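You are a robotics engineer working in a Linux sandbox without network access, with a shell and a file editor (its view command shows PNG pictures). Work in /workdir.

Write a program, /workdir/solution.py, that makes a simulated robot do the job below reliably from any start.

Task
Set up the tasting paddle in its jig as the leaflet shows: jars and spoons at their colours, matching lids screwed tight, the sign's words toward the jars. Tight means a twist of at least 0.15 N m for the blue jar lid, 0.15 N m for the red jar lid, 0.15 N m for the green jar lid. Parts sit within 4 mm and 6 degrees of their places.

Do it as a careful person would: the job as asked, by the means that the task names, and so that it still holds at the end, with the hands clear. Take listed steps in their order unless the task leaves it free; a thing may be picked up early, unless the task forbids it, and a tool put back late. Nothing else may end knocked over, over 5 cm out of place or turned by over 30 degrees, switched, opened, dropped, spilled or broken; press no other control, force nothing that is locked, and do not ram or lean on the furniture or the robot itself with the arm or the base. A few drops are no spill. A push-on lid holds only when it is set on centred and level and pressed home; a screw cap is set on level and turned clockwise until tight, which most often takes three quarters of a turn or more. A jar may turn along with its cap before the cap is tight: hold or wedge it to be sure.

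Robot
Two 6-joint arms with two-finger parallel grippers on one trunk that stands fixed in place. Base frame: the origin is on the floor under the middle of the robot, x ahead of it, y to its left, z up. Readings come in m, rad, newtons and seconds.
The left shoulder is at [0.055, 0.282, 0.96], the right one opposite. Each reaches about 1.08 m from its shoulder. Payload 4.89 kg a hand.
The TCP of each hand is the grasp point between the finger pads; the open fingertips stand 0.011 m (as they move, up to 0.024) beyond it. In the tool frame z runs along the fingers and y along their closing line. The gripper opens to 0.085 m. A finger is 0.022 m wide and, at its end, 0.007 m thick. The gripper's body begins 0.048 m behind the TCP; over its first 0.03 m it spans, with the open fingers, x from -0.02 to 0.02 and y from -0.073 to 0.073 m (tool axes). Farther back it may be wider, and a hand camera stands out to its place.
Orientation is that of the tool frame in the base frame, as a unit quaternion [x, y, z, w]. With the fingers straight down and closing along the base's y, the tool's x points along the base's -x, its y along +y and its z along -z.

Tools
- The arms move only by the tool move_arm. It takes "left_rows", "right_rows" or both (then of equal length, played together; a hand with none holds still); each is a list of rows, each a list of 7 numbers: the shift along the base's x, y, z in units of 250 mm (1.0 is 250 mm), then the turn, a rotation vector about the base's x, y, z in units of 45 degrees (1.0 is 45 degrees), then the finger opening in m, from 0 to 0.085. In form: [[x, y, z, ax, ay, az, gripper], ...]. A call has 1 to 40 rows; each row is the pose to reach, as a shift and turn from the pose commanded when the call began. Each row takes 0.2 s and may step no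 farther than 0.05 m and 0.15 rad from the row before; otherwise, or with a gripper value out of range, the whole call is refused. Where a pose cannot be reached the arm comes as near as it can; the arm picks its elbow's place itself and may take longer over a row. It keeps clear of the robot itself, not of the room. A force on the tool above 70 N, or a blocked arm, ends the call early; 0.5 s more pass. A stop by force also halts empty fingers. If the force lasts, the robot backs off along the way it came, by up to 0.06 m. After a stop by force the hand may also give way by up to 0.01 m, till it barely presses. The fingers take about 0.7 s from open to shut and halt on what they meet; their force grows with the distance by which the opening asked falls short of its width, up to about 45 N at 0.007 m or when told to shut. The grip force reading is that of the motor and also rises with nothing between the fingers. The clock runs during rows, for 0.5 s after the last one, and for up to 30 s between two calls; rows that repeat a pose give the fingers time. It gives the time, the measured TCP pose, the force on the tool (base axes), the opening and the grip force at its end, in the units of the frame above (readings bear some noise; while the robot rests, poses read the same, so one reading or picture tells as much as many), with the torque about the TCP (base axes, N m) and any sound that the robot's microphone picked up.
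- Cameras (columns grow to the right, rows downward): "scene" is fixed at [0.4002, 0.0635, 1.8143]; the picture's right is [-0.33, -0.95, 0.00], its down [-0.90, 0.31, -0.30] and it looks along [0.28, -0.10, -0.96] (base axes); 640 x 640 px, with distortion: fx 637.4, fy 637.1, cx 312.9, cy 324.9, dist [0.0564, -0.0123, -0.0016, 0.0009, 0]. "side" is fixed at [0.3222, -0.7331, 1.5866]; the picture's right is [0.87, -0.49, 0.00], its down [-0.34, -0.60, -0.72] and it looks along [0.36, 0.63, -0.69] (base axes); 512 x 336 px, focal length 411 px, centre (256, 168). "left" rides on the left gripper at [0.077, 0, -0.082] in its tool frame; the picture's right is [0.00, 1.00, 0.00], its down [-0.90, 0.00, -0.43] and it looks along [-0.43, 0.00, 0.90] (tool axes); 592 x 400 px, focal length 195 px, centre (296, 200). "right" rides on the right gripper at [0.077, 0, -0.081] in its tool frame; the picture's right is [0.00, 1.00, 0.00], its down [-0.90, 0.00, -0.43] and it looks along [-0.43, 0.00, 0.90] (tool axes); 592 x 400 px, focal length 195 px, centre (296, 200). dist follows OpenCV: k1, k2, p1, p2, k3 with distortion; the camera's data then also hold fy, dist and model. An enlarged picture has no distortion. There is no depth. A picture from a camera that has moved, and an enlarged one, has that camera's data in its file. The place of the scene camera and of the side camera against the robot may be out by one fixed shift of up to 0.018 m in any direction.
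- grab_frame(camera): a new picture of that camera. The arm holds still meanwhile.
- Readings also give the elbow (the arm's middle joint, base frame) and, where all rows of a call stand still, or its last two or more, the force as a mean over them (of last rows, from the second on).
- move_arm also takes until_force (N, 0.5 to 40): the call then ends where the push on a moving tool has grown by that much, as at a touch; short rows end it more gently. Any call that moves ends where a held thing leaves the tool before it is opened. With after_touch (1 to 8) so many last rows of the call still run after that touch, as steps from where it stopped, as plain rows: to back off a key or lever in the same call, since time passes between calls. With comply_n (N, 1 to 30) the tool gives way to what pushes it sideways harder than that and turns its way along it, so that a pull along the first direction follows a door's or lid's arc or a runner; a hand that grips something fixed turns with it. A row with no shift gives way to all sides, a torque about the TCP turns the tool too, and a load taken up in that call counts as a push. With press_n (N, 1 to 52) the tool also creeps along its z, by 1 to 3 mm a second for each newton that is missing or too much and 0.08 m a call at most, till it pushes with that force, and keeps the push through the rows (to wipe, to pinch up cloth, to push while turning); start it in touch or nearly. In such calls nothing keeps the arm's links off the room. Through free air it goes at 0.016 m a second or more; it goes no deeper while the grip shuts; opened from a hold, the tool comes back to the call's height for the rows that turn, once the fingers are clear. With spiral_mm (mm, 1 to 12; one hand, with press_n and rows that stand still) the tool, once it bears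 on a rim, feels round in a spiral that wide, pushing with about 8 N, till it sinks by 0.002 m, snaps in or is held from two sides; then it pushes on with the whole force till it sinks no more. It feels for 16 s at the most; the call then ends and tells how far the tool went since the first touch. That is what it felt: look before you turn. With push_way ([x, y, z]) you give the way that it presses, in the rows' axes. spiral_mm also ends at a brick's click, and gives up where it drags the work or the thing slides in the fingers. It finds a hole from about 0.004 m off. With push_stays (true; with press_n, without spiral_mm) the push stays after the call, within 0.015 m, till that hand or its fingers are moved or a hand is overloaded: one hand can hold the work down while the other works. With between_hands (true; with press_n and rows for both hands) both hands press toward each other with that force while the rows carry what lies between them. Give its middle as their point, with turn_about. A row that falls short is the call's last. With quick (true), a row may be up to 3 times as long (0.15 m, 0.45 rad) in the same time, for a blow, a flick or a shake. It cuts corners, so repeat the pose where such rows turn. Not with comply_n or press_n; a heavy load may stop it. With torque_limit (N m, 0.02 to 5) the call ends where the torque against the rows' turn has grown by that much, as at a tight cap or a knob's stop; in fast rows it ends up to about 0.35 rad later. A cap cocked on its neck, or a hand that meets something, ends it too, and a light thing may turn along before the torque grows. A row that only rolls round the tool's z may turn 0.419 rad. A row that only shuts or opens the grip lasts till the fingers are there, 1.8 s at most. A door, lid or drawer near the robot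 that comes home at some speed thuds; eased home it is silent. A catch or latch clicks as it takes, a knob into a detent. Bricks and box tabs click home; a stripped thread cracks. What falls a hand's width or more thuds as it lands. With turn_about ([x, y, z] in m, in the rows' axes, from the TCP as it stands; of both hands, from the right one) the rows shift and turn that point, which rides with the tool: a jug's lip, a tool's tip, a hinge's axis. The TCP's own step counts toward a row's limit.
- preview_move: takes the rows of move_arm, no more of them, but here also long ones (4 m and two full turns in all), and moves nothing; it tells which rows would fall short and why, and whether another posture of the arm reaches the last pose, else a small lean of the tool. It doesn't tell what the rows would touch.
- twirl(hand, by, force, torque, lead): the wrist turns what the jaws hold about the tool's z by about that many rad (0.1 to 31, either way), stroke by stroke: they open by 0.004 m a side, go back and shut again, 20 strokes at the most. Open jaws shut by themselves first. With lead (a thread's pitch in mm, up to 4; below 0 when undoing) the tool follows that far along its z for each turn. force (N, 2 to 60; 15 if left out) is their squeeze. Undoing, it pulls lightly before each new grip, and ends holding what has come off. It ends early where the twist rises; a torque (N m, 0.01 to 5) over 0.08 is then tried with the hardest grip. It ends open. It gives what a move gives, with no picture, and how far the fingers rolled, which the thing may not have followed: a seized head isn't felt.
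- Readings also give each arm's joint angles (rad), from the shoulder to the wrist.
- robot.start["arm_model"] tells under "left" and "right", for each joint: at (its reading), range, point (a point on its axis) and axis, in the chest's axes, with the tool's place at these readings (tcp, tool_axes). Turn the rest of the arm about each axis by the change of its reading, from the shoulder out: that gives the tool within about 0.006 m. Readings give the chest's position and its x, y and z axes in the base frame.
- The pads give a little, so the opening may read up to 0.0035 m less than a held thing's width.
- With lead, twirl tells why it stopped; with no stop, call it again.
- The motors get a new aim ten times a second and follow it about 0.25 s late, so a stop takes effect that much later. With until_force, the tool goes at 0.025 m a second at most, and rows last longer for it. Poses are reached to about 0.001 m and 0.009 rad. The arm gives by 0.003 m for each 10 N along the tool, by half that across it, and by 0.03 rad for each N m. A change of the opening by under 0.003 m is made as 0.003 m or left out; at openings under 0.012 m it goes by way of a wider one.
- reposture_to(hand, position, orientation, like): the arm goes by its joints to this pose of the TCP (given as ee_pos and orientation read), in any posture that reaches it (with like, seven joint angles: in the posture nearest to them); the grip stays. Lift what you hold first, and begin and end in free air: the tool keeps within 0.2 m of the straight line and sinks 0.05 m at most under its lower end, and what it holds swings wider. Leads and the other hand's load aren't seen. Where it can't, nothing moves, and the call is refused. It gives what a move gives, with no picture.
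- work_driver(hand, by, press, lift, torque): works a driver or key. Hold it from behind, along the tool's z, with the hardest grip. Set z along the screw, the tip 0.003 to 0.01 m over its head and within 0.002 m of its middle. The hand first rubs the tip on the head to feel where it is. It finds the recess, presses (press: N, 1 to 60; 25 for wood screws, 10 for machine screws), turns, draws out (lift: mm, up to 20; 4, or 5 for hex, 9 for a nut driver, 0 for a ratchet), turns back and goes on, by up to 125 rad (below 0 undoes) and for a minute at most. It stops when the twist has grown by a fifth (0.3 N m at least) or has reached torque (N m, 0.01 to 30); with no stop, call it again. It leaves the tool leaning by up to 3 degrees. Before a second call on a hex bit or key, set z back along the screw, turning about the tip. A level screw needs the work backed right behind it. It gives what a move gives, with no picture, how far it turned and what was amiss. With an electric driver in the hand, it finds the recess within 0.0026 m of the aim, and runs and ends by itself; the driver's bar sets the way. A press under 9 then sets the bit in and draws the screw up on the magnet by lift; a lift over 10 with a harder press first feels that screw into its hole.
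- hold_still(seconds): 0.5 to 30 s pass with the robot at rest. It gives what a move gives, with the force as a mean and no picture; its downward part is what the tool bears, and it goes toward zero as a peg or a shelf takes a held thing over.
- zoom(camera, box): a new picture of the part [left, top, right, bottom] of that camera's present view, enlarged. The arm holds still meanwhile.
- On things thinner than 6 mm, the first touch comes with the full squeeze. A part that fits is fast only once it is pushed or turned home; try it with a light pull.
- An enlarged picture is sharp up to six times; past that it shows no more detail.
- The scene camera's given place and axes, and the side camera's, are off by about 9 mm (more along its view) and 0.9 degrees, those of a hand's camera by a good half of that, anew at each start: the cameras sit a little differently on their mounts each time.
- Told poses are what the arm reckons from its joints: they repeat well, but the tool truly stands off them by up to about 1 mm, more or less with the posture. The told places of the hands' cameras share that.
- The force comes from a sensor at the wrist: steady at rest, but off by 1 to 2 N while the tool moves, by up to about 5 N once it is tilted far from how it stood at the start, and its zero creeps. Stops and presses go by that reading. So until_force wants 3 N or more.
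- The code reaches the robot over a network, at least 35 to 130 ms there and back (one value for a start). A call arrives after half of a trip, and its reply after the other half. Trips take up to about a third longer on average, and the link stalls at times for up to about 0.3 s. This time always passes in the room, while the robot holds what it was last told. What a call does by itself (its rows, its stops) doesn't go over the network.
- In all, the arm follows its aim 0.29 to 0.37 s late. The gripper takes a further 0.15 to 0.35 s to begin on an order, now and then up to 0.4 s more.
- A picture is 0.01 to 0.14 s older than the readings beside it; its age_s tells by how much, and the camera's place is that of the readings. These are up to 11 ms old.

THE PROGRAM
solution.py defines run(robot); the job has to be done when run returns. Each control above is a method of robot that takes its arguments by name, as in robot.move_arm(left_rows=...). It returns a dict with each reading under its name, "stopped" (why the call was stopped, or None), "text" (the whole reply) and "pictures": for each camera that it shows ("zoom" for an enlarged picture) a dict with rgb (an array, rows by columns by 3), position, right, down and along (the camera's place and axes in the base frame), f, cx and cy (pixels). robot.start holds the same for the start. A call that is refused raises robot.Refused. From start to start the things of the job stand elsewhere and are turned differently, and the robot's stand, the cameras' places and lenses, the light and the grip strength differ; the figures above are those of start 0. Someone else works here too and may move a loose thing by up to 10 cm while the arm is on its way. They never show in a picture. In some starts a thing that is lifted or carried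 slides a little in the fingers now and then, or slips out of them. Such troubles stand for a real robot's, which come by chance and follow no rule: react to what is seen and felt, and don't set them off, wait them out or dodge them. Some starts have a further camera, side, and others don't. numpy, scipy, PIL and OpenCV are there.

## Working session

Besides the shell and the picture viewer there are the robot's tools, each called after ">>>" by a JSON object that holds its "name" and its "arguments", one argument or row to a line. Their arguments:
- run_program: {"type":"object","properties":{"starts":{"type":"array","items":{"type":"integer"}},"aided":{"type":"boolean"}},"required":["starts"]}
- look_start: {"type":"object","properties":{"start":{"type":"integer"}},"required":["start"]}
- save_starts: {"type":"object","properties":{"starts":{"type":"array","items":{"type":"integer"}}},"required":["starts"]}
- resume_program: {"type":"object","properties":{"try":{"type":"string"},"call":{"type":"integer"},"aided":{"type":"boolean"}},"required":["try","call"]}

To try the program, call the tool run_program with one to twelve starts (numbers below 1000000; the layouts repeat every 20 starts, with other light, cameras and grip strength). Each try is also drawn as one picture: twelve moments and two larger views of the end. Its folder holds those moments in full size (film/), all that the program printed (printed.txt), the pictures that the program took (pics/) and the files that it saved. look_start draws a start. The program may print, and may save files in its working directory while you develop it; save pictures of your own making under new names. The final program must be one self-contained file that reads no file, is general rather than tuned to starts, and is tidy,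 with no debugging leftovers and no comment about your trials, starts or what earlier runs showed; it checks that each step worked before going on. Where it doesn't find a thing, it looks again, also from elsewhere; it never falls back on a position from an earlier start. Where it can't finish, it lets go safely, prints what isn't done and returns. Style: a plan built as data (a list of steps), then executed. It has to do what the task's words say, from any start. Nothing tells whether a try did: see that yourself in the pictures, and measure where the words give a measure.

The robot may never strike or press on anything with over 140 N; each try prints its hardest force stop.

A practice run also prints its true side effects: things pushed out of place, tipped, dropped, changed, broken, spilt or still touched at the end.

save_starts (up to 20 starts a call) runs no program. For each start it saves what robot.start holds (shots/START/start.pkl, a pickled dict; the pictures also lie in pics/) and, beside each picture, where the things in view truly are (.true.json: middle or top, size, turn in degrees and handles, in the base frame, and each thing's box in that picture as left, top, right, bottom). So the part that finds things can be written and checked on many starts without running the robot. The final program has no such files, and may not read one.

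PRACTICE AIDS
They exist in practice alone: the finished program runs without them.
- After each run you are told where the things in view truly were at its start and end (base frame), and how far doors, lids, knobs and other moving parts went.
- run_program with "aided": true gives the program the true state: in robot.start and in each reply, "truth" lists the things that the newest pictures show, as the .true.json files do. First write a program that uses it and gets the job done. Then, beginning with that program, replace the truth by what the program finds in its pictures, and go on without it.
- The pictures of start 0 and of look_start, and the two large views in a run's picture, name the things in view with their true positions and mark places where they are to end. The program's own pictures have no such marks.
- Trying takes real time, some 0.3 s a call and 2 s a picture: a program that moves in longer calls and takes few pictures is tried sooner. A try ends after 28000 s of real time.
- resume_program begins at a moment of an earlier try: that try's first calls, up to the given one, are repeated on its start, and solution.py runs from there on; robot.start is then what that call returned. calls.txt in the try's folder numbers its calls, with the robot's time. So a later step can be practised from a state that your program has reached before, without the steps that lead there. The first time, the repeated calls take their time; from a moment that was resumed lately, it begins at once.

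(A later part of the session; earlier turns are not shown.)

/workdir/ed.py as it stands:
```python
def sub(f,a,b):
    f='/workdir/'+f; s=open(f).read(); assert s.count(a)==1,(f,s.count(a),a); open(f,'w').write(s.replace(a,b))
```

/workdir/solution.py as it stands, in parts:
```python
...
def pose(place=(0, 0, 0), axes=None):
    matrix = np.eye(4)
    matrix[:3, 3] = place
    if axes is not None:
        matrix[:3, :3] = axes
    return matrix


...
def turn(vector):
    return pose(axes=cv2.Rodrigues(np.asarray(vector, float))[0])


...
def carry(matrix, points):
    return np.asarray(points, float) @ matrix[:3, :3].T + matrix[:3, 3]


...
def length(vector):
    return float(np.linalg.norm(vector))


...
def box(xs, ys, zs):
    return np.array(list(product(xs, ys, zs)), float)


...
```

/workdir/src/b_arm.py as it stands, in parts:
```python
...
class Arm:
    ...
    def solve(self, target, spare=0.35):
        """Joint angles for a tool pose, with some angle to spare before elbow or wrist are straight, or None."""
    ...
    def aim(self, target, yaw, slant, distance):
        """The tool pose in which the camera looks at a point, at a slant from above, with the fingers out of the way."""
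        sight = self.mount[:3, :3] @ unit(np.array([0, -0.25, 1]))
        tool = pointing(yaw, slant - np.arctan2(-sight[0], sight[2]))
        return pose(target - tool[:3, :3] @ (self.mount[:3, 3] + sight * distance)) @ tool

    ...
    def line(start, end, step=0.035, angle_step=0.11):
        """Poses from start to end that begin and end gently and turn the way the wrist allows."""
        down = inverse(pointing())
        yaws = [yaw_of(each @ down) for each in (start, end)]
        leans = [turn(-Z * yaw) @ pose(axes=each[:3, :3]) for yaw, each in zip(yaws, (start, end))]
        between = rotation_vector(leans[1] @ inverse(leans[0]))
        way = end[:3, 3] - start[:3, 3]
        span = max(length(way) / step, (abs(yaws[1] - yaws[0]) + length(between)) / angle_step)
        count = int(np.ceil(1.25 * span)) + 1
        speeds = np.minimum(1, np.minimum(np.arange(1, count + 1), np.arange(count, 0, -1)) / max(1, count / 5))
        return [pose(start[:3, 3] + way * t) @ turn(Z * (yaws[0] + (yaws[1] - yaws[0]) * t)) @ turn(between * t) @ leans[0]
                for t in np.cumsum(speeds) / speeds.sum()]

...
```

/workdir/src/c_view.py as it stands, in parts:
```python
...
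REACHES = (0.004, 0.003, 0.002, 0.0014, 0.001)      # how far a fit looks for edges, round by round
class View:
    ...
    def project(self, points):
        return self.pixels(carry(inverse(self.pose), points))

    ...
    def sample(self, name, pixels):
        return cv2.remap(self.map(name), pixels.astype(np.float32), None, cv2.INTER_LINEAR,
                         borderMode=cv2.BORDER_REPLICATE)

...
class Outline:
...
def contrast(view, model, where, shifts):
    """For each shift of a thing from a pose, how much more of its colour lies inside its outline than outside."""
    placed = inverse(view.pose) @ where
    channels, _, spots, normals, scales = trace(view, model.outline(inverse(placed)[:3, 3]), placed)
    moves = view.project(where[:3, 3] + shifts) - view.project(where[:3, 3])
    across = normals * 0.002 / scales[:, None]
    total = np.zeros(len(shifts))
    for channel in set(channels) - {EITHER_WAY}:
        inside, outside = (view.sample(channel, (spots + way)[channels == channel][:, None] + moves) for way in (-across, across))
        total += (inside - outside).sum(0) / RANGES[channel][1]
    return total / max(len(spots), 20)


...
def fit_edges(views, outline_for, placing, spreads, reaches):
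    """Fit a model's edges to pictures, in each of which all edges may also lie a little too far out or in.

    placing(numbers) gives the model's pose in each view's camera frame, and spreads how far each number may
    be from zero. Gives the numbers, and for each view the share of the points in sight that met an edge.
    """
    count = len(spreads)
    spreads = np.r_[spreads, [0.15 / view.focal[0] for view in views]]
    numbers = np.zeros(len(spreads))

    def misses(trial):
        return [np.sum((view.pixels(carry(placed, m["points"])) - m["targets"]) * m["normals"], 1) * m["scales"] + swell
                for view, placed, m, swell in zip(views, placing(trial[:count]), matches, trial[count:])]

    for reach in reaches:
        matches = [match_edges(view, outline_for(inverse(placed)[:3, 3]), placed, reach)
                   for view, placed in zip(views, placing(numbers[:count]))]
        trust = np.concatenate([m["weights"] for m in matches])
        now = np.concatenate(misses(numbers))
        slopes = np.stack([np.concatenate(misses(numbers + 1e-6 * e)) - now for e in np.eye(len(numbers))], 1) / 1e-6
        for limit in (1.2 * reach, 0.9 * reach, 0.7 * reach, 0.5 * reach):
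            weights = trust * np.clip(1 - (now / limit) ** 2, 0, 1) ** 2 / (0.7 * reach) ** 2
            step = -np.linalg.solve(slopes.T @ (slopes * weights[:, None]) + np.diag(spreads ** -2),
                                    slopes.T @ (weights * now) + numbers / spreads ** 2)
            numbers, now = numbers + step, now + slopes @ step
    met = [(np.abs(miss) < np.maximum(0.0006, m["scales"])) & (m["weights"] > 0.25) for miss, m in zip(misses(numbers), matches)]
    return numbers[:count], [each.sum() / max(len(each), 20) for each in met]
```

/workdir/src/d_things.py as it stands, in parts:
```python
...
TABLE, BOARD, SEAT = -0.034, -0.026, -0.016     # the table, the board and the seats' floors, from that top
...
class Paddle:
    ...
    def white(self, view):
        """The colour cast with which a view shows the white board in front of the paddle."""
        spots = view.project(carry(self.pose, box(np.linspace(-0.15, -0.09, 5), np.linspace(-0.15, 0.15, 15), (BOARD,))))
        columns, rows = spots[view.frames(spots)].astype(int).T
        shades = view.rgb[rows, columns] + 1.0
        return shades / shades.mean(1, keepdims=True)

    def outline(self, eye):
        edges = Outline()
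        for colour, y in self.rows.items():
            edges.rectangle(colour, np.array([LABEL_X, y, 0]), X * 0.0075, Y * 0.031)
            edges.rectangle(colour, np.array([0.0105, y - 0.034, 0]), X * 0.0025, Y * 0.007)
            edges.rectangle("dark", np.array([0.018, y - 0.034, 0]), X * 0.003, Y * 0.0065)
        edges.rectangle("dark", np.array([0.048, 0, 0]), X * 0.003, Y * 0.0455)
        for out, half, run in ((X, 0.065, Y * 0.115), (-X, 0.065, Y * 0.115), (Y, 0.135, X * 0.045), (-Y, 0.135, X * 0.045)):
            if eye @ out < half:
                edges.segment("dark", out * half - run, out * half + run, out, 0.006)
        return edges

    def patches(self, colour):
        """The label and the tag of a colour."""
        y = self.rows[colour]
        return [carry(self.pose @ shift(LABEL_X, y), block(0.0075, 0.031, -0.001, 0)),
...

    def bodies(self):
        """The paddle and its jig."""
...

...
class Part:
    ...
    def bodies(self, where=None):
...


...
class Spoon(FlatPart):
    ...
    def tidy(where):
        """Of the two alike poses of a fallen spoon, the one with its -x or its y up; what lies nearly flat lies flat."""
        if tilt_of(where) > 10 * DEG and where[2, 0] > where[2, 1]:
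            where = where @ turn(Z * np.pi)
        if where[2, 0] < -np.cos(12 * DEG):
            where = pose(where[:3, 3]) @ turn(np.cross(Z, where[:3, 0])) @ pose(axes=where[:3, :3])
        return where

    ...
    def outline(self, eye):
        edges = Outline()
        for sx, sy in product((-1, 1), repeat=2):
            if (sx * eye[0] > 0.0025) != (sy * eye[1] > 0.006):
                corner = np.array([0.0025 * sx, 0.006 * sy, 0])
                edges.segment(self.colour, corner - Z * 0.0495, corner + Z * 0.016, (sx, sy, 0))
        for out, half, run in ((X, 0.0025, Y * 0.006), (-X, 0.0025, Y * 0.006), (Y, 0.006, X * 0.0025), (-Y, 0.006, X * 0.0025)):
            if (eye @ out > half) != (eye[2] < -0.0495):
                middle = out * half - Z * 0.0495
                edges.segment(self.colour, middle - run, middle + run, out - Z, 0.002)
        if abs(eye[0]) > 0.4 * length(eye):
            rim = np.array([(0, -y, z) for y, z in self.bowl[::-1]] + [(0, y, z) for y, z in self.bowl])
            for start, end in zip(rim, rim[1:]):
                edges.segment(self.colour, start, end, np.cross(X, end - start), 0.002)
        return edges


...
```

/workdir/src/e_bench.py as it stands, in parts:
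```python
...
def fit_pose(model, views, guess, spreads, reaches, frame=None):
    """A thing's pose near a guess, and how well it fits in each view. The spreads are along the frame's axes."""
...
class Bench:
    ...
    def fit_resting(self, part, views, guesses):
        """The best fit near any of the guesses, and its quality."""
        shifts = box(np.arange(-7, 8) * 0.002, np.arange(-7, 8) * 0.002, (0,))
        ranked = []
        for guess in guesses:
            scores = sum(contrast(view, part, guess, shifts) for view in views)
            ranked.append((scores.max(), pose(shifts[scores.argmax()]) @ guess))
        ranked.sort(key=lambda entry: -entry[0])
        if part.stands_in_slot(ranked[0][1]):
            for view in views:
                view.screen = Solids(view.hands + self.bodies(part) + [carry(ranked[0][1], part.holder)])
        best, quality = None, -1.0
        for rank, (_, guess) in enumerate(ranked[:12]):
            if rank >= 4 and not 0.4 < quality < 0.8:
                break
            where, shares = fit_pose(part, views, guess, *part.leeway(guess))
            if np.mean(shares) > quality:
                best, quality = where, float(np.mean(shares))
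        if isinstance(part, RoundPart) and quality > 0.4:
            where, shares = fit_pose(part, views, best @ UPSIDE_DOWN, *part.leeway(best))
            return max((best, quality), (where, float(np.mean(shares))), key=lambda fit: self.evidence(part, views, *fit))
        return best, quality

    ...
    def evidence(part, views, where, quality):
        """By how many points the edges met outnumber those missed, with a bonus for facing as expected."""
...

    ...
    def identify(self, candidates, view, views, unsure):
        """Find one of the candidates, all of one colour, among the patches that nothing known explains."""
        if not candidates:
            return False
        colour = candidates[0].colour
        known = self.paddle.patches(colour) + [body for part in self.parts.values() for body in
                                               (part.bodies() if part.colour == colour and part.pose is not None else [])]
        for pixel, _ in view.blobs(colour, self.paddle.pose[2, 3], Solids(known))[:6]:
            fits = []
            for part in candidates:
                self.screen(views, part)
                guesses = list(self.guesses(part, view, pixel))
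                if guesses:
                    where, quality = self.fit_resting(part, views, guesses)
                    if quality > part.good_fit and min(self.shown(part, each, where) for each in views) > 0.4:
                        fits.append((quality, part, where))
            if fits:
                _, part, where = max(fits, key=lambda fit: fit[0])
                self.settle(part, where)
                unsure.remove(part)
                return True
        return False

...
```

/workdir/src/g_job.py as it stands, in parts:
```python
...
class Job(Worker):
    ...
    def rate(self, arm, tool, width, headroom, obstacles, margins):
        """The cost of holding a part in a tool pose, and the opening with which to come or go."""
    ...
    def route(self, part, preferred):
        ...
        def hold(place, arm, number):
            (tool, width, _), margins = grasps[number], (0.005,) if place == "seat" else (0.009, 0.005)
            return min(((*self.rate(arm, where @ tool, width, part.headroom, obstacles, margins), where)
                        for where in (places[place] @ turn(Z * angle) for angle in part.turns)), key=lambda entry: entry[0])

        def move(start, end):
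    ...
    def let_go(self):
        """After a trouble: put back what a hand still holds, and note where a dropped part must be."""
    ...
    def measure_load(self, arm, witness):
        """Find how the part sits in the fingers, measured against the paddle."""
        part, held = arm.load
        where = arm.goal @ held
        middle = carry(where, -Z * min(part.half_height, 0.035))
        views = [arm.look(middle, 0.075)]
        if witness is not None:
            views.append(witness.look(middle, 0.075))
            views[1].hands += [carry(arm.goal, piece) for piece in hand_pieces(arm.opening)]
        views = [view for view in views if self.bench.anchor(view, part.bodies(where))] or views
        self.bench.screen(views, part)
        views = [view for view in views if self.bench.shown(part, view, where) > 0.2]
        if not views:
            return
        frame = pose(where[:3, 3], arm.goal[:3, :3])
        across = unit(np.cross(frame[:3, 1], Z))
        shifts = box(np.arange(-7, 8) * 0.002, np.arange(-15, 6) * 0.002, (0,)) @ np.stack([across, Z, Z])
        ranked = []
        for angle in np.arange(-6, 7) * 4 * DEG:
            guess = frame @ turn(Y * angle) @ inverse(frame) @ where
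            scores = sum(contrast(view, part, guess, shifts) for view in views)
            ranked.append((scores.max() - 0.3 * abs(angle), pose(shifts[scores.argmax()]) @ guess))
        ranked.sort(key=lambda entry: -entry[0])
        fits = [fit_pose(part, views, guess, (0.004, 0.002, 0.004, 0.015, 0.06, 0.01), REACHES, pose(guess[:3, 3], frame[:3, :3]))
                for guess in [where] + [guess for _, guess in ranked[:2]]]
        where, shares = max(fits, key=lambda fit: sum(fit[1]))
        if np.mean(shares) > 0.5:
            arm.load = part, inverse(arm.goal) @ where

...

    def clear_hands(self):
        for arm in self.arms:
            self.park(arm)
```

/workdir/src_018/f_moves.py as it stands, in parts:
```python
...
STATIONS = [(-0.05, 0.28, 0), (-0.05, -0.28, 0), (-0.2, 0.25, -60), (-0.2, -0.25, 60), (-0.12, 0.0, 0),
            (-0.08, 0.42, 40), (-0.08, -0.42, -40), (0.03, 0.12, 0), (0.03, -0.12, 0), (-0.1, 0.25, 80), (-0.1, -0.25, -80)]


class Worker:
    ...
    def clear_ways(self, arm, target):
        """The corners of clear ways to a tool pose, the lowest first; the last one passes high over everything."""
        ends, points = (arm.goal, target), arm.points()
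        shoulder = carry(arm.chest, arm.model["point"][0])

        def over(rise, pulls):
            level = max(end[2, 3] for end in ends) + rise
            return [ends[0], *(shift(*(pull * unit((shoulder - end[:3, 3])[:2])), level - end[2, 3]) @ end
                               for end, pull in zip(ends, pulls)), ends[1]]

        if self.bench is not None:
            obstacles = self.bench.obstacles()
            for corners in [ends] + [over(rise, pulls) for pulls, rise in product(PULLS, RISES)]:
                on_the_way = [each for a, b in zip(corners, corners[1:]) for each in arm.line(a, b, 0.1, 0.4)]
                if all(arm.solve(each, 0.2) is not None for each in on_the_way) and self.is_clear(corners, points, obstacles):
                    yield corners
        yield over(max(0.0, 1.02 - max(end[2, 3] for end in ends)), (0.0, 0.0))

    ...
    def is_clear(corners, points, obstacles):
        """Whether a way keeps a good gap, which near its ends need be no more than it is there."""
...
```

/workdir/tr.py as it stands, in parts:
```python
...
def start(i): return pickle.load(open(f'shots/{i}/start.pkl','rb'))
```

```bash
cd /workdir; python - <<'E'
from ed import sub
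sub('src/b_arm.py','"""The tool pose in which the camera looks at a point, at a slant from above, with the fingers out of the way."""','"""The tool pose in which the camera looks down at a point at a slant, past the fingers."""')
sub('src/b_arm.py','''        return [pose(start[:3, 3] + way * t) @ turn(Z * (yaws[0] + (yaws[1] - yaws[0]) * t)) @ turn(between * t) @ leans[0]
''','''        return [pose(start[:3, 3] + way * t) @ turn(Z * (yaws[0] + swing * t)) @ turn(between * t) @ leans[0]
''')
sub('src/b_arm.py','''        way = end[:3, 3] - start[:3, 3]
        span = max(length(way) / step, (abs(yaws[1] - yaws[0]) + length(between)) / angle_step)
''','''        way, swing = end[:3, 3] - start[:3, 3], yaws[1] - yaws[0]
        span = max(length(way) / step, (abs(swing) + length(between)) / angle_step)
''')
sub('src/c_view.py','''        inside, outside = (view.sample(channel, (spots + way)[channels == channel][:, None] + moves) for way in (-across, across))
''','''        inside, outside = (view.sample(channel, (spots + way)[channels == channel][:, None] + moves)
                           for way in (-across, across))
''')
sub('src/c_view.py','''(m["weights"] > 0.25) for miss, m in zip(misses(numbers), matches)]''','''(m["weights"] > 0.25)
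           for miss, m in zip(misses(numbers), matches)]''')
sub('src/d_things.py','''        spots = view.project(carry(self.pose, box(np.linspace(-0.15, -0.09, 5), np.linspace(-0.15, 0.15, 15), (BOARD,))))
''','''        grid = box(np.linspace(-0.15, -0.09, 5), np.linspace(-0.15, 0.15, 15), (BOARD,))
        spots = view.project(carry(self.pose, grid))
''')
sub('src/d_things.py','''        for out, half, run in ((X, 0.065, Y * 0.115), (-X, 0.065, Y * 0.115), (Y, 0.135, X * 0.045), (-Y, 0.135, X * 0.045)):
''','''        for out, half, run in ((X, 0.065, Y * 0.115), (-X, 0.065, Y * 0.115),
                               (Y, 0.135, X * 0.045), (-Y, 0.135, X * 0.045)):
''')
sub('src/d_things.py','"""Of the two alike poses of a fallen spoon, the one with its -x or its y up; what lies nearly flat lies flat."""','"""Of a fallen spoon\'s two alike poses, the one with -x or y up; what lies nearly flat lies flat."""')
sub('src/d_things.py','''        for out, half, run in ((X, 0.0025, Y * 0.006), (-X, 0.0025, Y * 0.006), (Y, 0.006, X * 0.0025), (-Y, 0.006, X * 0.0025)):
''','''        for out, half, run in ((X, 0.0025, Y * 0.006), (-X, 0.0025, Y * 0.006),
                               (Y, 0.006, X * 0.0025), (-Y, 0.006, X * 0.0025)):
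''')
sub('src/e_bench.py','''            return max((best, quality), (where, float(np.mean(shares))), key=lambda fit: self.evidence(part, views, *fit))
''','''            flipped = where, float(np.mean(shares))
            return max((best, quality), flipped, key=lambda fit: self.evidence(part, views, *fit))
''')
sub('src/e_bench.py','''        known = self.paddle.patches(colour) + [body for part in self.parts.values() for body in
                                               (part.bodies() if part.colour == colour and part.pose is not None else [])]
''','''        found = [part for part in self.parts.values() if part.colour == colour and part.pose is not None]
        known = self.paddle.patches(colour) + [body for part in found for body in part.bodies()]
''')
sub('src/f_moves.py','''            (-0.08, 0.42, 40), (-0.08, -0.42, -40), (0.03, 0.12, 0), (0.03, -0.12, 0), (-0.1, 0.25, 80), (-0.1, -0.25, -80)]
''','''            (-0.08, 0.42, 40), (-0.08, -0.42, -40), (0.03, 0.12, 0), (0.03, -0.12, 0),
            (-0.1, 0.25, 80), (-0.1, -0.25, -80)]
''')
sub('src/f_moves.py','''                if all(arm.solve(each, 0.2) is not None for each in on_the_way) and self.is_clear(corners, points, obstacles):
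''','''                in_reach = all(arm.solve(each, 0.2) is not None for each in on_the_way)
                if in_reach and self.is_clear(corners, points, obstacles):
''')
sub('src/g_job.py','''            return min(((*self.rate(arm, where @ tool, width, part.headroom, obstacles, margins), where)
                        for where in (places[place] @ turn(Z * angle) for angle in part.turns)), key=lambda entry: entry[0])
''','''            alike = [places[place] @ turn(Z * angle) for angle in part.turns]
            return min(((*self.rate(arm, where @ tool, width, part.headroom, obstacles, margins), where)
                        for where in alike), key=lambda entry: entry[0])
''')
sub('src/g_job.py','''        fits = [fit_pose(part, views, guess, (0.004, 0.002, 0.004, 0.015, 0.06, 0.01), REACHES, pose(guess[:3, 3], frame[:3, :3]))
''','''        spreads = (0.004, 0.002, 0.004, 0.015, 0.06, 0.01)      # the pads leave it free only to slide and swing
        fits = [fit_pose(part, views, guess, spreads, REACHES, pose(guess[:3, 3], frame[:3, :3]))
''')
sub('src/g_job.py','''    def clear_hands(self):
''','''    def clear_hands(self):
        self.let_go()
''')
E
awk 'length>120 {print FILENAME":"FNR": "length}' src/*.py; cp -r src src_024; ./build.sh final; grep -nE "pickle|open\(|import os|truth" solution.py
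```

```text
1639 solution.py
```

>>> {"name": "run_program", "arguments": {
  "starts": [1002,1007,1016,1018,1000,1004,1005,1013,1009,1011,1012,1019]
}}

```text
start 1002: the program ran to its end; ended at 1295 s after 640 calls; force stops 0; side effects: tf jar green broken; picture: runs/025_start1002/film.png
truly, at the start (base frame, m): blue sample jar middle [0.723, 0.343, 0.773], turned -42.0 degrees; blue tasting spoon middle [0.863, -0.195, 0.798], turned -90.0 degrees; red sample jar middle [0.847, 0.407, 0.773], turned -178.0 degrees; red tasting spoon middle [0.863, -0.075, 0.798], turned -90.0 degrees; green sample jar middle [0.586, 0.368, 0.762], turned 88.0 degrees; green tasting spoon middle [0.863, -0.135, 0.798], turned -90.0 degrees; tasting sign middle [0.883, 0.385, 0.8], turned -90.0 degrees; blue jar lid middle [0.685, 0.002, 0.755], turned 178.0 degrees; red jar lid middle [0.791, -0.192, 0.755], turned -43.0 degrees; green jar lid middle [0.703, -0.079, 0.755], turned -2.0 degrees; orange t-shirt middle [0.765, -0.578, 0.768], its own corners (two of the hem, then the upper outer ends) [[0.767, -0.534, 0.742], [0.755, -0.604, 0.741], [0.831, -0.555, 0.751], [0.795, -0.504, 0.741]], the middle of its top edge [0.799, -0.522, 0.754], 19% lying open
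truly, at the end (base frame, m): blue sample jar middle [0.793, 0.205, 0.783], turned -110.0 degrees; blue tasting spoon middle [0.827, 0.17, 0.807], turned -90.0 degrees; red sample jar middle [0.793, 0.127, 0.783], turned 116.0 degrees; red tasting spoon middle [0.83, 0.092, 0.807], turned -90.0 degrees; green sample jar middle [9.036, 6.399, -59.979], turned 67.0 degrees; green tasting spoon middle [0.827, 0.014, 0.807], turned -90.0 degrees; tasting sign middle [0.855, 0.126, 0.81], turned -90.0 degrees; blue jar lid middle [0.793, 0.205, 0.805], turned 110.0 degrees; red jar lid middle [0.793, 0.127, 0.805], turned -113.0 degrees; green jar lid middle [0.703, -0.078, 0.755], turned -2.0 degrees; orange t-shirt middle [0.765, -0.578, 0.768], its own corners (two of the hem, then the upper outer ends) [[0.767, -0.534, 0.742], [0.755, -0.604, 0.741], [0.831, -0.555, 0.751], [0.795, -0.504, 0.741]], the middle of its top edge [0.799, -0.522, 0.754], 19% lying open
red jar: the left arm was stopped on its way: stopped in row 5 (left hand): the held thing left the tool; the commanded pose is now the measured one
green jar: the left arm found no way
green jar: the left arm was stopped on its way: stopped in row 3 (left hand): the held thing left the tool; the commanded pose is now the measured one
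green jar: it was not found
green jar: it was not found
Not done: green jar (it was not found).
Not done: green lid (it needs the step 'green jar').

start 1007: the program ran to its end; ended at 1001 s after 465 calls; force stops 0; side effects: none; picture: runs/025_start1007/film.png
truly, at the start (base frame, m): blue sample jar middle [0.792, 0.261, 0.773], turned -174.0 degrees; blue tasting spoon middle [0.913, -0.295, 0.798], turned -90.0 degrees; red sample jar middle [0.79, 0.406, 0.769], turned 4.0 degrees; red tasting spoon middle [0.913, -0.175, 0.798], turned -90.0 degrees; green sample jar middle [0.7, 0.249, 0.773], turned 0.0 degrees; green tasting spoon middle [0.913, -0.235, 0.798], turned -90.0 degrees; tasting sign middle [0.933, 0.285, 0.8], turned -90.0 degrees; blue jar lid middle [0.673, -0.194, 0.755], turned 0.0 degrees; red jar lid middle [0.837, -0.318, 0.755], turned -155.0 degrees; green jar lid middle [0.835, -0.201, 0.755], turned -143.0 degrees
truly, at the end (base frame, m): blue sample jar middle [0.843, 0.105, 0.783], turned 141.0 degrees; blue tasting spoon middle [0.879, 0.07, 0.807], turned -90.0 degrees; red sample jar middle [0.844, 0.027, 0.783], turned -66.0 degrees; red tasting spoon middle [0.878, -0.008, 0.807], turned -90.0 degrees; green sample jar middle [0.843, -0.051, 0.783], turned -77.0 degrees; green tasting spoon middle [0.878, -0.086, 0.807], turned -90.0 degrees; tasting sign middle [0.906, 0.026, 0.81], turned -90.0 degrees; blue jar lid middle [0.843, 0.105, 0.805], turned -57.0 degrees; red jar lid middle [0.844, 0.027, 0.805], turned 135.0 degrees; green jar lid middle [0.843, -0.051, 0.805], turned 155.0 degrees
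The paddle is set up.

start 1016: the program ran to its end; ended at 994 s after 455 calls; force stops 0; side effects: none; picture: runs/025_start1016/film.png
truly, at the start (base frame, m): blue sample jar middle [0.79, 0.211, 0.773], turned -143.0 degrees; blue tasting spoon middle [0.863, -0.295, 0.798], turned -90.0 degrees; red sample jar middle [0.798, 0.283, 0.773], turned -117.0 degrees; red tasting spoon middle [0.863, -0.175, 0.798], turned -90.0 degrees; green sample jar middle [0.601, 0.185, 0.769], turned 66.0 degrees; green tasting spoon middle [0.863, -0.235, 0.798], turned -90.0 degrees; tasting sign middle [0.883, 0.285, 0.8], turned -90.0 degrees; blue jar lid middle [0.635, -0.183, 0.755], turned -138.0 degrees; red jar lid middle [0.741, -0.27, 0.755], turned -105.0 degrees; green jar lid middle [0.709, -0.172, 0.755], turned 26.0 degrees; tasting board middle [0.775, 0.025, 0.752], turned -90.0 degrees; walnut paddle middle [0.81, 0.025, 0.761], turned -90.0 degrees
truly, at the end (base frame, m): blue sample jar middle [0.794, 0.105, 0.783], turned 136.0 degrees; blue tasting spoon middle [0.828, 0.07, 0.807], turned -90.0 degrees; red sample jar middle [0.793, 0.026, 0.783], turned -179.0 degrees; red tasting spoon middle [0.83, -0.007, 0.807], turned -90.0 degrees; green sample jar middle [0.793, -0.052, 0.783], turned 11.0 degrees; green tasting spoon middle [0.828, -0.086, 0.807], turned -90.0 degrees; tasting sign middle [0.858, 0.026, 0.81], turned -90.0 degrees; blue jar lid middle [0.794, 0.105, 0.805], turned 155.0 degrees; red jar lid middle [0.793, 0.026, 0.805], turned -166.0 degrees; green jar lid middle [0.793, -0.052, 0.805], turned -26.0 degrees
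The paddle is set up.

start 1018: the program ran to its end; ended at 969 s after 472 calls; force stops 0; side effects: none; picture: runs/025_start1018/film.png
truly, at the start (base frame, m): blue sample jar middle [0.683, 0.303, 0.773], turned 2.0 degrees; blue tasting spoon middle [0.813, -0.245, 0.798], turned -90.0 degrees; red sample jar middle [0.687, 0.367, 0.773], turned 21.0 degrees; red tasting spoon middle [0.813, -0.125, 0.798], turned -90.0 degrees; green sample jar middle [0.604, 0.251, 0.773], turned -172.0 degrees; green tasting spoon middle [0.813, -0.185, 0.798], turned -90.0 degrees; tasting sign middle [0.833, 0.335, 0.8], turned -90.0 degrees; blue jar lid middle [0.571, -0.15, 0.754], turned 4.0 degrees; red jar lid middle [0.737, -0.2, 0.755], turned 14.0 degrees; green jar lid middle [0.701, -0.117, 0.755], turned -4.0 degrees; walnut paddle middle [0.76, 0.075, 0.761], turned -90.0 degrees; tasting board middle [0.725, 0.075, 0.752], turned -90.0 degrees; tasting leaflet middle [1.055, -0.014, 0.873], turned -93.0 degrees
truly, at the end (base frame, m): blue sample jar middle [0.743, 0.154, 0.783], turned -83.0 degrees; blue tasting spoon middle [0.777, 0.12, 0.807], turned -90.0 degrees; red sample jar middle [0.744, 0.077, 0.783], turned -47.0 degrees; red tasting spoon middle [0.778, 0.042, 0.807], turned -90.0 degrees; green sample jar middle [0.743, -0.002, 0.783], turned 122.0 degrees; green tasting spoon middle [0.777, -0.036, 0.807], turned -89.0 degrees; tasting sign middle [0.808, 0.077, 0.81], turned -90.0 degrees; blue jar lid middle [0.743, 0.154, 0.805], turned -29.0 degrees; red jar lid middle [0.744, 0.077, 0.805], turned -55.0 degrees; green jar lid middle [0.743, -0.002, 0.805], turned -25.0 degrees; orange t-shirt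 middle [0.715, -0.628, 0.768], its own corners (two of the hem, then the upper outer ends) [[0.717, -0.584, 0.742], [0.705, -0.654, 0.741], [0.781, -0.605, 0.751], [0.745, -0.554, 0.741]], the middle of its top edge [0.749, -0.572, 0.754], 19% lying open
blue jar: it slipped out of the fingers
The paddle is set up.

start 1000: the program ran to its end; ended at 981 s after 461 calls; force stops 0; side effects: none; picture: runs/025_start1000/film.png
truly, at the start (base frame, m): blue sample jar middle [0.776, 0.119, 0.773], turned -9.0 degrees; blue tasting spoon middle [0.863, -0.395, 0.798], turned -90.0 degrees; red sample jar middle [0.698, 0.276, 0.773], turned 3.0 degrees; red tasting spoon middle [0.863, -0.275, 0.798], turned -90.0 degrees; green sample jar middle [0.605, 0.158, 0.769], turned 115.0 degrees; green tasting spoon middle [0.863, -0.335, 0.798], turned -90.0 degrees; tasting sign middle [0.883, 0.185, 0.8], turned -90.0 degrees; blue jar lid middle [0.626, -0.222, 0.755], turned -86.0 degrees; red jar lid middle [0.667, -0.386, 0.755], turned 18.0 degrees; green jar lid middle [0.745, -0.268, 0.755], turned -4.0 degrees; tasting board middle [0.775, -0.075, 0.752], turned -90.0 degrees; walnut paddle middle [0.81, -0.075, 0.761], turned -90.0 degrees
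truly, at the end (base frame, m): blue sample jar middle [0.794, 0.005, 0.783], turned -59.0 degrees; blue tasting spoon middle [0.83, -0.03, 0.807], turned -90.0 degrees; red sample jar middle [0.793, -0.074, 0.783], turned -41.0 degrees; red tasting spoon middle [0.83, -0.108, 0.807], turned -90.0 degrees; green sample jar middle [0.794, -0.151, 0.783], turned 54.0 degrees; green tasting spoon middle [0.83, -0.186, 0.807], turned -90.0 degrees; tasting sign middle [0.858, -0.074, 0.81], turned -90.0 degrees; blue jar lid middle [0.794, 0.005, 0.805], turned -145.0 degrees; red jar lid middle [0.793, -0.074, 0.805], turned -26.0 degrees; green jar lid middle [0.794, -0.151, 0.805], turned -21.0 degrees
blue jar: it was moved
The paddle is set up.

start 1004: the program ran to its end; ended at 946 s after 474 calls; force stops 0; side effects: none; picture: runs/025_start1004/film.png
truly, at the start (base frame, m): blue sample jar middle [0.61, 0.3, 0.773], turned 129.0 degrees; blue tasting spoon middle [0.763, -0.245, 0.798], turned -90.0 degrees; red sample jar middle [0.693, 0.404, 0.773], turned -122.0 degrees; red tasting spoon middle [0.763, -0.125, 0.798], turned -90.0 degrees; green sample jar middle [0.513, 0.258, 0.77], turned 34.0 degrees; green tasting spoon middle [0.763, -0.185, 0.798], turned -90.0 degrees; tasting sign middle [0.783, 0.335, 0.8], turned -90.0 degrees; blue jar lid middle [0.563, -0.094, 0.755], turned -180.0 degrees; red jar lid middle [0.624, -0.281, 0.755], turned -16.0 degrees; green jar lid middle [0.629, -0.155, 0.755], turned 10.0 degrees; walnut paddle middle [0.71, 0.075, 0.761], turned -90.0 degrees; tasting board middle [0.675, 0.075, 0.752], turned -90.0 degrees
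truly, at the end (base frame, m): blue sample jar middle [0.694, 0.155, 0.783], turned 66.0 degrees; blue tasting spoon middle [0.728, 0.12, 0.807], turned -90.0 degrees; red sample jar middle [0.694, 0.077, 0.783], turned 168.0 degrees; red tasting spoon middle [0.728, 0.043, 0.807], turned -90.0 degrees; green sample jar middle [0.694, -0.001, 0.783], turned -32.0 degrees; green tasting spoon middle [0.728, -0.036, 0.807], turned -90.0 degrees; tasting sign middle [0.758, 0.076, 0.81], turned -90.0 degrees; blue jar lid middle [0.694, 0.155, 0.805], turned 113.0 degrees; red jar lid middle [0.694, 0.077, 0.805], turned -86.0 degrees; green jar lid middle [0.694, -0.001, 0.805], turned -55.0 degrees; orange t-shirt middle [0.665, -0.628, 0.768], its own corners (two of the hem, then the upper outer ends) [[0.667, -0.584, 0.742], [0.655, -0.654, 0.741], [0.731, -0.605, 0.751], [0.695, -0.554, 0.741]], the middle of its top edge [0.699, -0.572, 0.754], 19% lying open
blue jar: it was moved
The paddle is set up.

start 1005: the program ran to its end; ended at 947 s after 465 calls; force stops 0; side effects: none; picture: runs/025_start1005/film.png
truly, at the start (base frame, m): blue sample jar middle [0.653, 0.257, 0.773], turned -56.0 degrees; blue tasting spoon middle [0.763, -0.245, 0.798], turned -90.0 degrees; red sample jar middle [0.741, 0.456, 0.769], turned 13.0 degrees; red tasting spoon middle [0.763, -0.125, 0.798], turned -90.0 degrees; green sample jar middle [0.559, 0.307, 0.773], turned 138.0 degrees; green tasting spoon middle [0.763, -0.185, 0.798], turned -90.0 degrees; tasting sign middle [0.783, 0.335, 0.8], turned -90.0 degrees; blue jar lid middle [0.578, -0.107, 0.755], turned 29.0 degrees; red jar lid middle [0.598, -0.322, 0.747], turned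 -176.0 degrees; green jar lid middle [0.67, -0.135, 0.755], turned -90.0 degrees; walnut paddle middle [0.71, 0.075, 0.761], turned -90.0 degrees; tasting board middle [0.675, 0.075, 0.752], turned -90.0 degrees
truly, at the end (base frame, m): blue sample jar middle [0.693, 0.154, 0.783], turned -106.0 degrees; blue tasting spoon middle [0.729, 0.121, 0.807], turned -90.0 degrees; red sample jar middle [0.693, 0.077, 0.783], turned 14.0 degrees; red tasting spoon middle [0.726, 0.043, 0.807], turned -90.0 degrees; green sample jar middle [0.693, -0.001, 0.783], turned 83.0 degrees; green tasting spoon middle [0.727, -0.035, 0.807], turned -90.0 degrees; tasting sign middle [0.758, 0.076, 0.81], turned -90.0 degrees; blue jar lid middle [0.693, 0.154, 0.805], turned -22.0 degrees; red jar lid middle [0.693, 0.077, 0.805], turned -176.0 degrees; green jar lid middle [0.693, -0.001, 0.805], turned -145.0 degrees; orange t-shirt middle [0.665, -0.628, 0.768], its own corners (two of the hem, then the upper outer ends) [[0.667, -0.584, 0.742], [0.655, -0.654, 0.741], [0.731, -0.605, 0.751], [0.695, -0.554, 0.741]], the middle of its top edge [0.699, -0.572, 0.754], 19% lying open
red jar: it was moved
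The paddle is set up.

start 1013: the program ran to its end; ended at 963 s after 452 calls; force stops 0; side effects: none; picture: runs/025_start1013/film.png
truly, at the start (base frame, m): blue sample jar middle [0.645, 0.366, 0.773], turned 22.0 degrees; blue tasting spoon middle [0.763, -0.195, 0.798], turned -90.0 degrees; red sample jar middle [0.631, 0.438, 0.773], turned -107.0 degrees; red tasting spoon middle [0.763, -0.075, 0.798], turned -90.0 degrees; green sample jar middle [0.564, 0.29, 0.773], turned 178.0 degrees; green tasting spoon middle [0.763, -0.135, 0.798], turned -90.0 degrees; tasting sign middle [0.783, 0.385, 0.8], turned -90.0 degrees; blue jar lid middle [0.528, -0.114, 0.755], turned 31.0 degrees; red jar lid middle [0.671, -0.25, 0.752], turned 76.0 degrees; green jar lid middle [0.655, -0.049, 0.755], turned -170.0 degrees; walnut paddle middle [0.71, 0.125, 0.761], turned -90.0 degrees; tasting board middle [0.675, 0.125, 0.752], turned -90.0 degrees
truly, at the end (base frame, m): blue sample jar middle [0.694, 0.205, 0.783], turned -48.0 degrees; blue tasting spoon middle [0.73, 0.17, 0.807], turned -90.0 degrees; red sample jar middle [0.693, 0.126, 0.783], turned -166.0 degrees; red tasting spoon middle [0.726, 0.092, 0.807], turned -90.0 degrees; green sample jar middle [0.694, 0.049, 0.783], turned 109.0 degrees; green tasting spoon middle [0.728, 0.014, 0.807], turned -90.0 degrees; tasting sign middle [0.758, 0.126, 0.81], turned -90.0 degrees; blue jar lid middle [0.694, 0.205, 0.805], turned -39.0 degrees; red jar lid middle [0.693, 0.126, 0.805], turned -58.0 degrees; green jar lid middle [0.694, 0.049, 0.805], turned -169.0 degrees; orange t-shirt middle [0.665, -0.578, 0.768], its own corners (two of the hem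, then the upper outer ends) [[0.667, -0.534, 0.742], [0.655, -0.604, 0.741], [0.731, -0.555, 0.751], [0.695, -0.504, 0.741]], the middle of its top edge [0.699, -0.522, 0.754], 19% lying open
The paddle is set up.

start 1009: the program ran to its end; ended at 923 s after 454 calls; force stops 0; side effects: none; picture: runs/025_start1009/film.png
truly, at the start (base frame, m): blue sample jar middle [0.619, 0.197, 0.773], turned 1.0 degrees; blue tasting spoon middle [0.763, -0.345, 0.798], turned -90.0 degrees; red sample jar middle [0.64, 0.321, 0.773], turned 66.0 degrees; red tasting spoon middle [0.763, -0.225, 0.798], turned -90.0 degrees; green sample jar middle [0.535, 0.185, 0.773], turned -23.0 degrees; green tasting spoon middle [0.763, -0.285, 0.798], turned -90.0 degrees; tasting sign middle [0.783, 0.235, 0.8], turned -90.0 degrees; blue jar lid middle [0.53, -0.254, 0.755], turned -113.0 degrees; red jar lid middle [0.595, -0.413, 0.747], turned 127.0 degrees; green jar lid middle [0.677, -0.209, 0.755], turned 97.0 degrees; walnut paddle middle [0.71, -0.025, 0.761], turned -90.0 degrees; tasting board middle [0.675, -0.025, 0.752], turned -90.0 degrees
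truly, at the end (base frame, m): blue sample jar middle [0.693, 0.055, 0.783], turned -62.0 degrees; blue tasting spoon middle [0.728, 0.02, 0.807], turned -90.0 degrees; red sample jar middle [0.693, -0.024, 0.783], turned 19.0 degrees; red tasting spoon middle [0.728, -0.058, 0.807], turned -90.0 degrees; green sample jar middle [0.693, -0.102, 0.783], turned -81.0 degrees; green tasting spoon middle [0.727, -0.136, 0.807], turned -90.0 degrees; tasting sign middle [0.757, -0.024, 0.81], turned -90.0 degrees; blue jar lid middle [0.693, 0.055, 0.805], turned -175.0 degrees; red jar lid middle [0.693, -0.024, 0.805], turned 155.0 degrees; green jar lid middle [0.693, -0.102, 0.805], turned 99.0 degrees; orange t-shirt middle [0.665, -0.728, 0.768], its own corners (two of the hem, then the upper outer ends) [[0.667, -0.684, 0.742], [0.655, -0.754, 0.741], [0.731, -0.705, 0.751], [0.695, -0.654, 0.741]], the middle of its top edge [0.699, -0.672, 0.754], 19% lying open
The paddle is set up.

start 1011: the program ran to its end; ended at 985 s after 466 calls; force stops 0; side effects: none; picture: runs/025_start1011/film.png
truly, at the start (base frame, m): blue sample jar middle [0.683, 0.154, 0.773], turned -10.0 degrees; blue tasting spoon middle [0.813, -0.345, 0.798], turned -90.0 degrees; red sample jar middle [0.722, 0.354, 0.769], turned -106.0 degrees; red tasting spoon middle [0.813, -0.225, 0.798], turned -90.0 degrees; green sample jar middle [0.613, 0.142, 0.773], turned -54.0 degrees; green tasting spoon middle [0.813, -0.285, 0.798], turned -90.0 degrees; tasting sign middle [0.833, 0.235, 0.8], turned -90.0 degrees; blue jar lid middle [0.616, -0.145, 0.755], turned 129.0 degrees; red jar lid middle [0.67, -0.359, 0.755], turned -41.0 degrees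; green jar lid middle [0.684, -0.244, 0.755], turned -170.0 degrees; walnut paddle middle [0.76, -0.025, 0.761], turned -90.0 degrees; tasting board middle [0.725, -0.025, 0.752], turned -90.0 degrees
truly, at the end (base frame, m): blue sample jar middle [0.743, 0.055, 0.783], turned -60.0 degrees; blue tasting spoon middle [0.776, 0.02, 0.807], turned -90.0 degrees; red sample jar middle [0.744, -0.023, 0.783], turned -176.0 degrees; red tasting spoon middle [0.776, -0.057, 0.807], turned -90.0 degrees; green sample jar middle [0.743, -0.101, 0.783], turned -120.0 degrees; green tasting spoon middle [0.778, -0.136, 0.807], turned -90.0 degrees; tasting sign middle [0.805, -0.023, 0.81], turned -90.0 degrees; blue jar lid middle [0.743, 0.055, 0.805], turned 64.0 degrees; red jar lid middle [0.744, -0.023, 0.805], turned -110.0 degrees; green jar lid middle [0.743, -0.101, 0.805], turned 124.0 degrees; orange t-shirt middle [0.715, -0.728, 0.768], its own corners (two of the hem, then the upper outer ends) [[0.717, -0.684, 0.742], [0.705, -0.754, 0.741], [0.781, -0.705, 0.751], [0.745, -0.654, 0.741]], the middle of its top edge [0.749, -0.672, 0.754], 19% lying open
The paddle is set up.

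start 1012: the program ran to its end; ended at 925 s after 452 calls; force stops 0; side effects: none; picture: runs/025_start1012/film.png
truly, at the start (base frame, m): blue sample jar middle [0.705, 0.335, 0.773], turned -90.0 degrees; blue tasting spoon middle [0.813, -0.195, 0.798], turned -90.0 degrees; red sample jar middle [0.68, 0.456, 0.773], turned 114.0 degrees; red tasting spoon middle [0.813, -0.075, 0.798], turned -90.0 degrees; green sample jar middle [0.556, 0.351, 0.769], turned -132.0 degrees; green tasting spoon middle [0.813, -0.135, 0.798], turned -90.0 degrees; tasting sign middle [0.833, 0.385, 0.8], turned -90.0 degrees; blue jar lid middle [0.619, -0.039, 0.755], turned 149.0 degrees; red jar lid middle [0.732, -0.188, 0.755], turned 5.0 degrees; green jar lid middle [0.696, -0.086, 0.755], turned -91.0 degrees; tasting board middle [0.725, 0.125, 0.752], turned -90.0 degrees; walnut paddle middle [0.76, 0.125, 0.761], turned -90.0 degrees
truly, at the end (base frame, m): blue sample jar middle [0.744, 0.205, 0.783], turned -151.0 degrees; blue tasting spoon middle [0.778, 0.17, 0.807], turned -90.0 degrees; red sample jar middle [0.744, 0.127, 0.783], turned 52.0 degrees; red tasting spoon middle [0.777, 0.093, 0.807], turned -90.0 degrees; green sample jar middle [0.744, 0.049, 0.783], turned 173.0 degrees; green tasting spoon middle [0.776, 0.014, 0.807], turned -90.0 degrees; tasting sign middle [0.808, 0.126, 0.81], turned -90.0 degrees; blue jar lid middle [0.744, 0.205, 0.805], turned 91.0 degrees; red jar lid middle [0.744, 0.127, 0.805], turned -57.0 degrees; green jar lid middle [0.744, 0.049, 0.805], turned -147.0 degrees; orange t-shirt middle [0.715, -0.578, 0.768], its own corners (two of the hem, then the upper outer ends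) [[0.717, -0.534, 0.742], [0.705, -0.604, 0.741], [0.781, -0.555, 0.751], [0.745, -0.504, 0.741]], the middle of its top edge [0.749, -0.522, 0.754], 19% lying open
The paddle is set up.

start 1019: the program ran to its end; ended at 25 s after 20 calls; force stops 0; side effects: flight leaflet is still touched; picture: runs/025_start1019/film.png
truly, at the start (base frame, m): blue sample jar middle [0.587, 0.298, 0.773], turned -21.0 degrees; blue tasting spoon middle [0.763, -0.195, 0.798], turned -90.0 degrees; red sample jar middle [0.652, 0.495, 0.771], turned -124.0 degrees; red tasting spoon middle [0.763, -0.075, 0.798], turned -90.0 degrees; green sample jar middle [0.501, 0.361, 0.765], turned 159.0 degrees; green tasting spoon middle [0.763, -0.135, 0.798], turned -90.0 degrees; tasting sign middle [0.783, 0.385, 0.8], turned -90.0 degrees; blue jar lid middle [0.523, -0.047, 0.755], turned -126.0 degrees; red jar lid middle [0.655, -0.175, 0.755], turned -90.0 degrees; green jar lid middle [0.66, -0.069, 0.755], turned 163.0 degrees; walnut paddle middle [0.71, 0.125, 0.761], turned -90.0 degrees; tasting board middle [0.675, 0.125, 0.752], turned -90.0 degrees
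truly, at the end (base frame, m): blue sample jar middle [0.587, 0.298, 0.773], turned -21.0 degrees; blue tasting spoon middle [0.763, -0.195, 0.798], turned -90.0 degrees; red sample jar middle [0.652, 0.495, 0.771], turned -124.0 degrees; red tasting spoon middle [0.763, -0.075, 0.798], turned -90.0 degrees; green sample jar middle [0.501, 0.361, 0.765], turned 159.0 degrees; green tasting spoon middle [0.763, -0.135, 0.798], turned -90.0 degrees; tasting sign middle [0.783, 0.385, 0.8], turned -90.0 degrees; blue jar lid middle [0.523, -0.047, 0.755], turned -126.0 degrees; red jar lid middle [0.655, -0.175, 0.755], turned -90.0 degrees; green jar lid middle [0.66, -0.069, 0.755], turned 163.0 degrees; tasting leaflet middle [0.964, 0.209, 0.873], turned -93.0 degrees; walnut paddle middle [0.71, 0.125, 0.761], turned -90.0 degrees; tasting board middle [0.675, 0.125, 0.752], turned -90.0 degrees; orange t-shirt middle [0.665, -0.578, 0.768], its own corners (two of the hem, then the upper outer ends) [[0.667, -0.534, 0.742], [0.655, -0.604, 0.741], [0.731, -0.555, 0.751], [0.695, -0.504, 0.741]], the middle of its top edge [0.699, -0.522, 0.754], 19% lying open
Not done: find the paddle (the left arm found no way).
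Not done: find the parts (it needs the step 'find the paddle').
Not done: blue jar (it needs the step 'find the paddle').
Not done: red jar (it needs the step 'find the paddle').
Not done: green jar (it needs the step 'find the paddle').
Not done: blue lid (it needs the step 'blue jar').
Not done: red lid (it needs the step 'red jar').
Not done: green lid (it needs the step 'green jar').
Not done: blue spoon (it needs the step 'find the paddle').
Not done: red spoon (it needs the step 'find the paddle').
Not done: green spoon (it needs the step 'find the paddle').
Not done: sign (it needs the step 'find the paddle').
Not done: look it over (it needs the step 'find the paddle').
Not done: clear the hands (the left arm found no way).
```

View /workdir/runs/025_start1019/film.png

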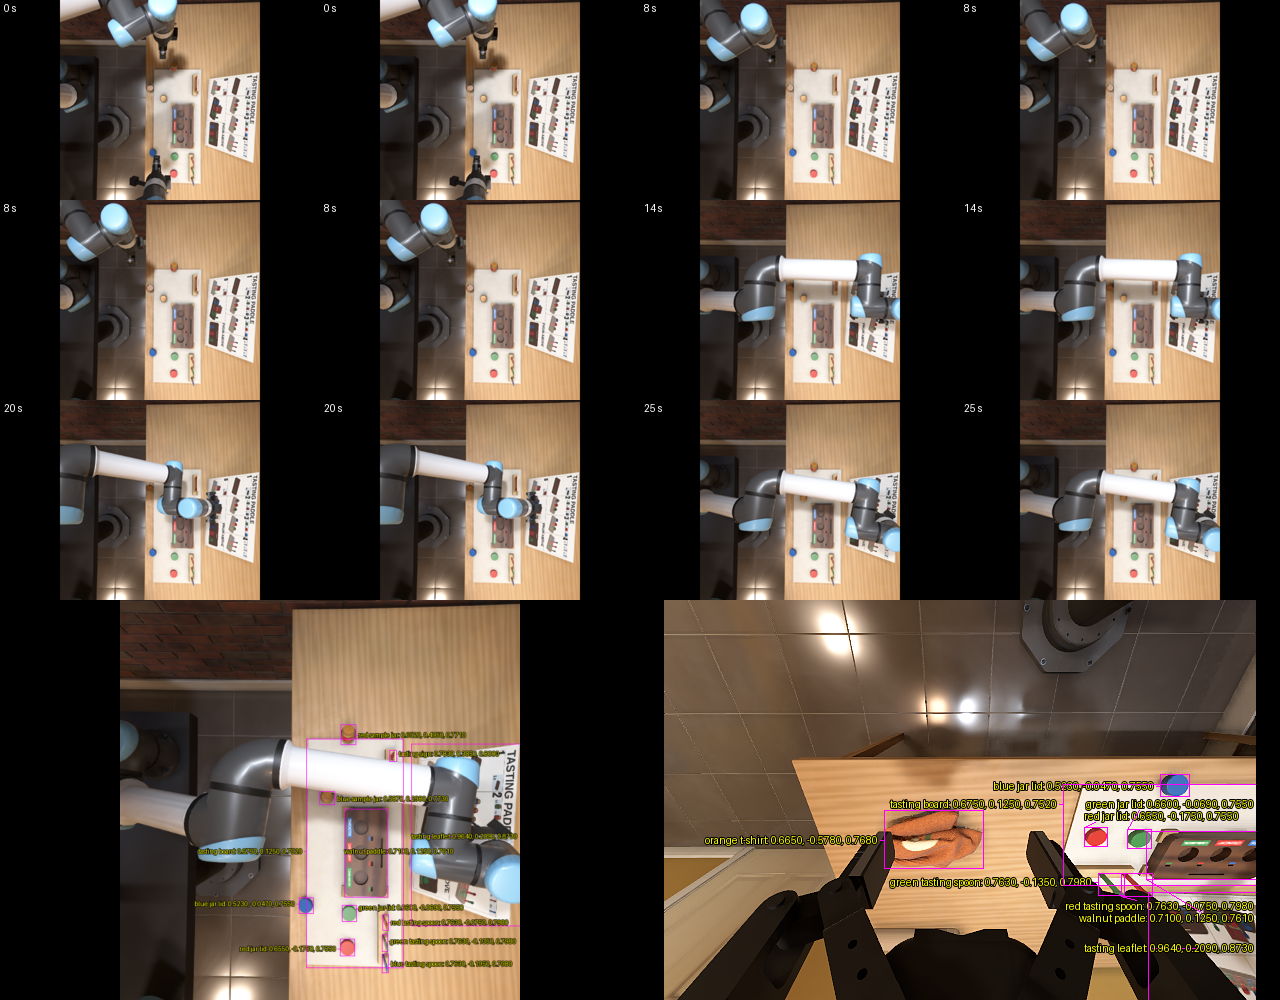

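```bash
cd /workdir; cat runs/025_start1019/calls.txt; ls runs/025_start1019/pics
```

```text
1 0.1 s preview_move
2 2.6 s move_arm
3 2.6 s preview_move
4 7.9 s move_arm
5 8.0 s grab_frame
6 8.2 s preview_move
7 13.5 s move_arm
8 13.6 s zoom
9 13.7 s preview_move
10 17.2 s move_arm
11 17.2 s zoom
12 17.4 s preview_move
13 20.4 s move_arm
14 20.5 s zoom
15 20.6 s preview_move
16 24.5 s move_arm
17 24.6 s zoom
18 25.1 s grab_frame
19 25.3 s preview_move
20 25.3 s preview_move
000_left.json
000_left.png
000_right.json
000_right.png
000_scene.json
000_scene.png
000_side.json
000_side.png
006_scene.json
006_scene.png
010_zoom.json
010_zoom.png
013_zoom.json
013_zoom.png
017_zoom.json
017_zoom.png
020_zoom.json
020_zoom.png
021_side.json
021_side.png
```

>>> {"name": "save_starts", "arguments": {
  "starts": [1019,1002]
}}

```text
shots/1019: start.pkl, pics/000_scene.true.json, pics/000_right.true.json, pics/000_left.true.json, pics/000_side.true.json
shots/1002: start.pkl, pics/000_scene.true.json, pics/000_right.true.json, pics/000_left.true.json, pics/000_side.true.json
```

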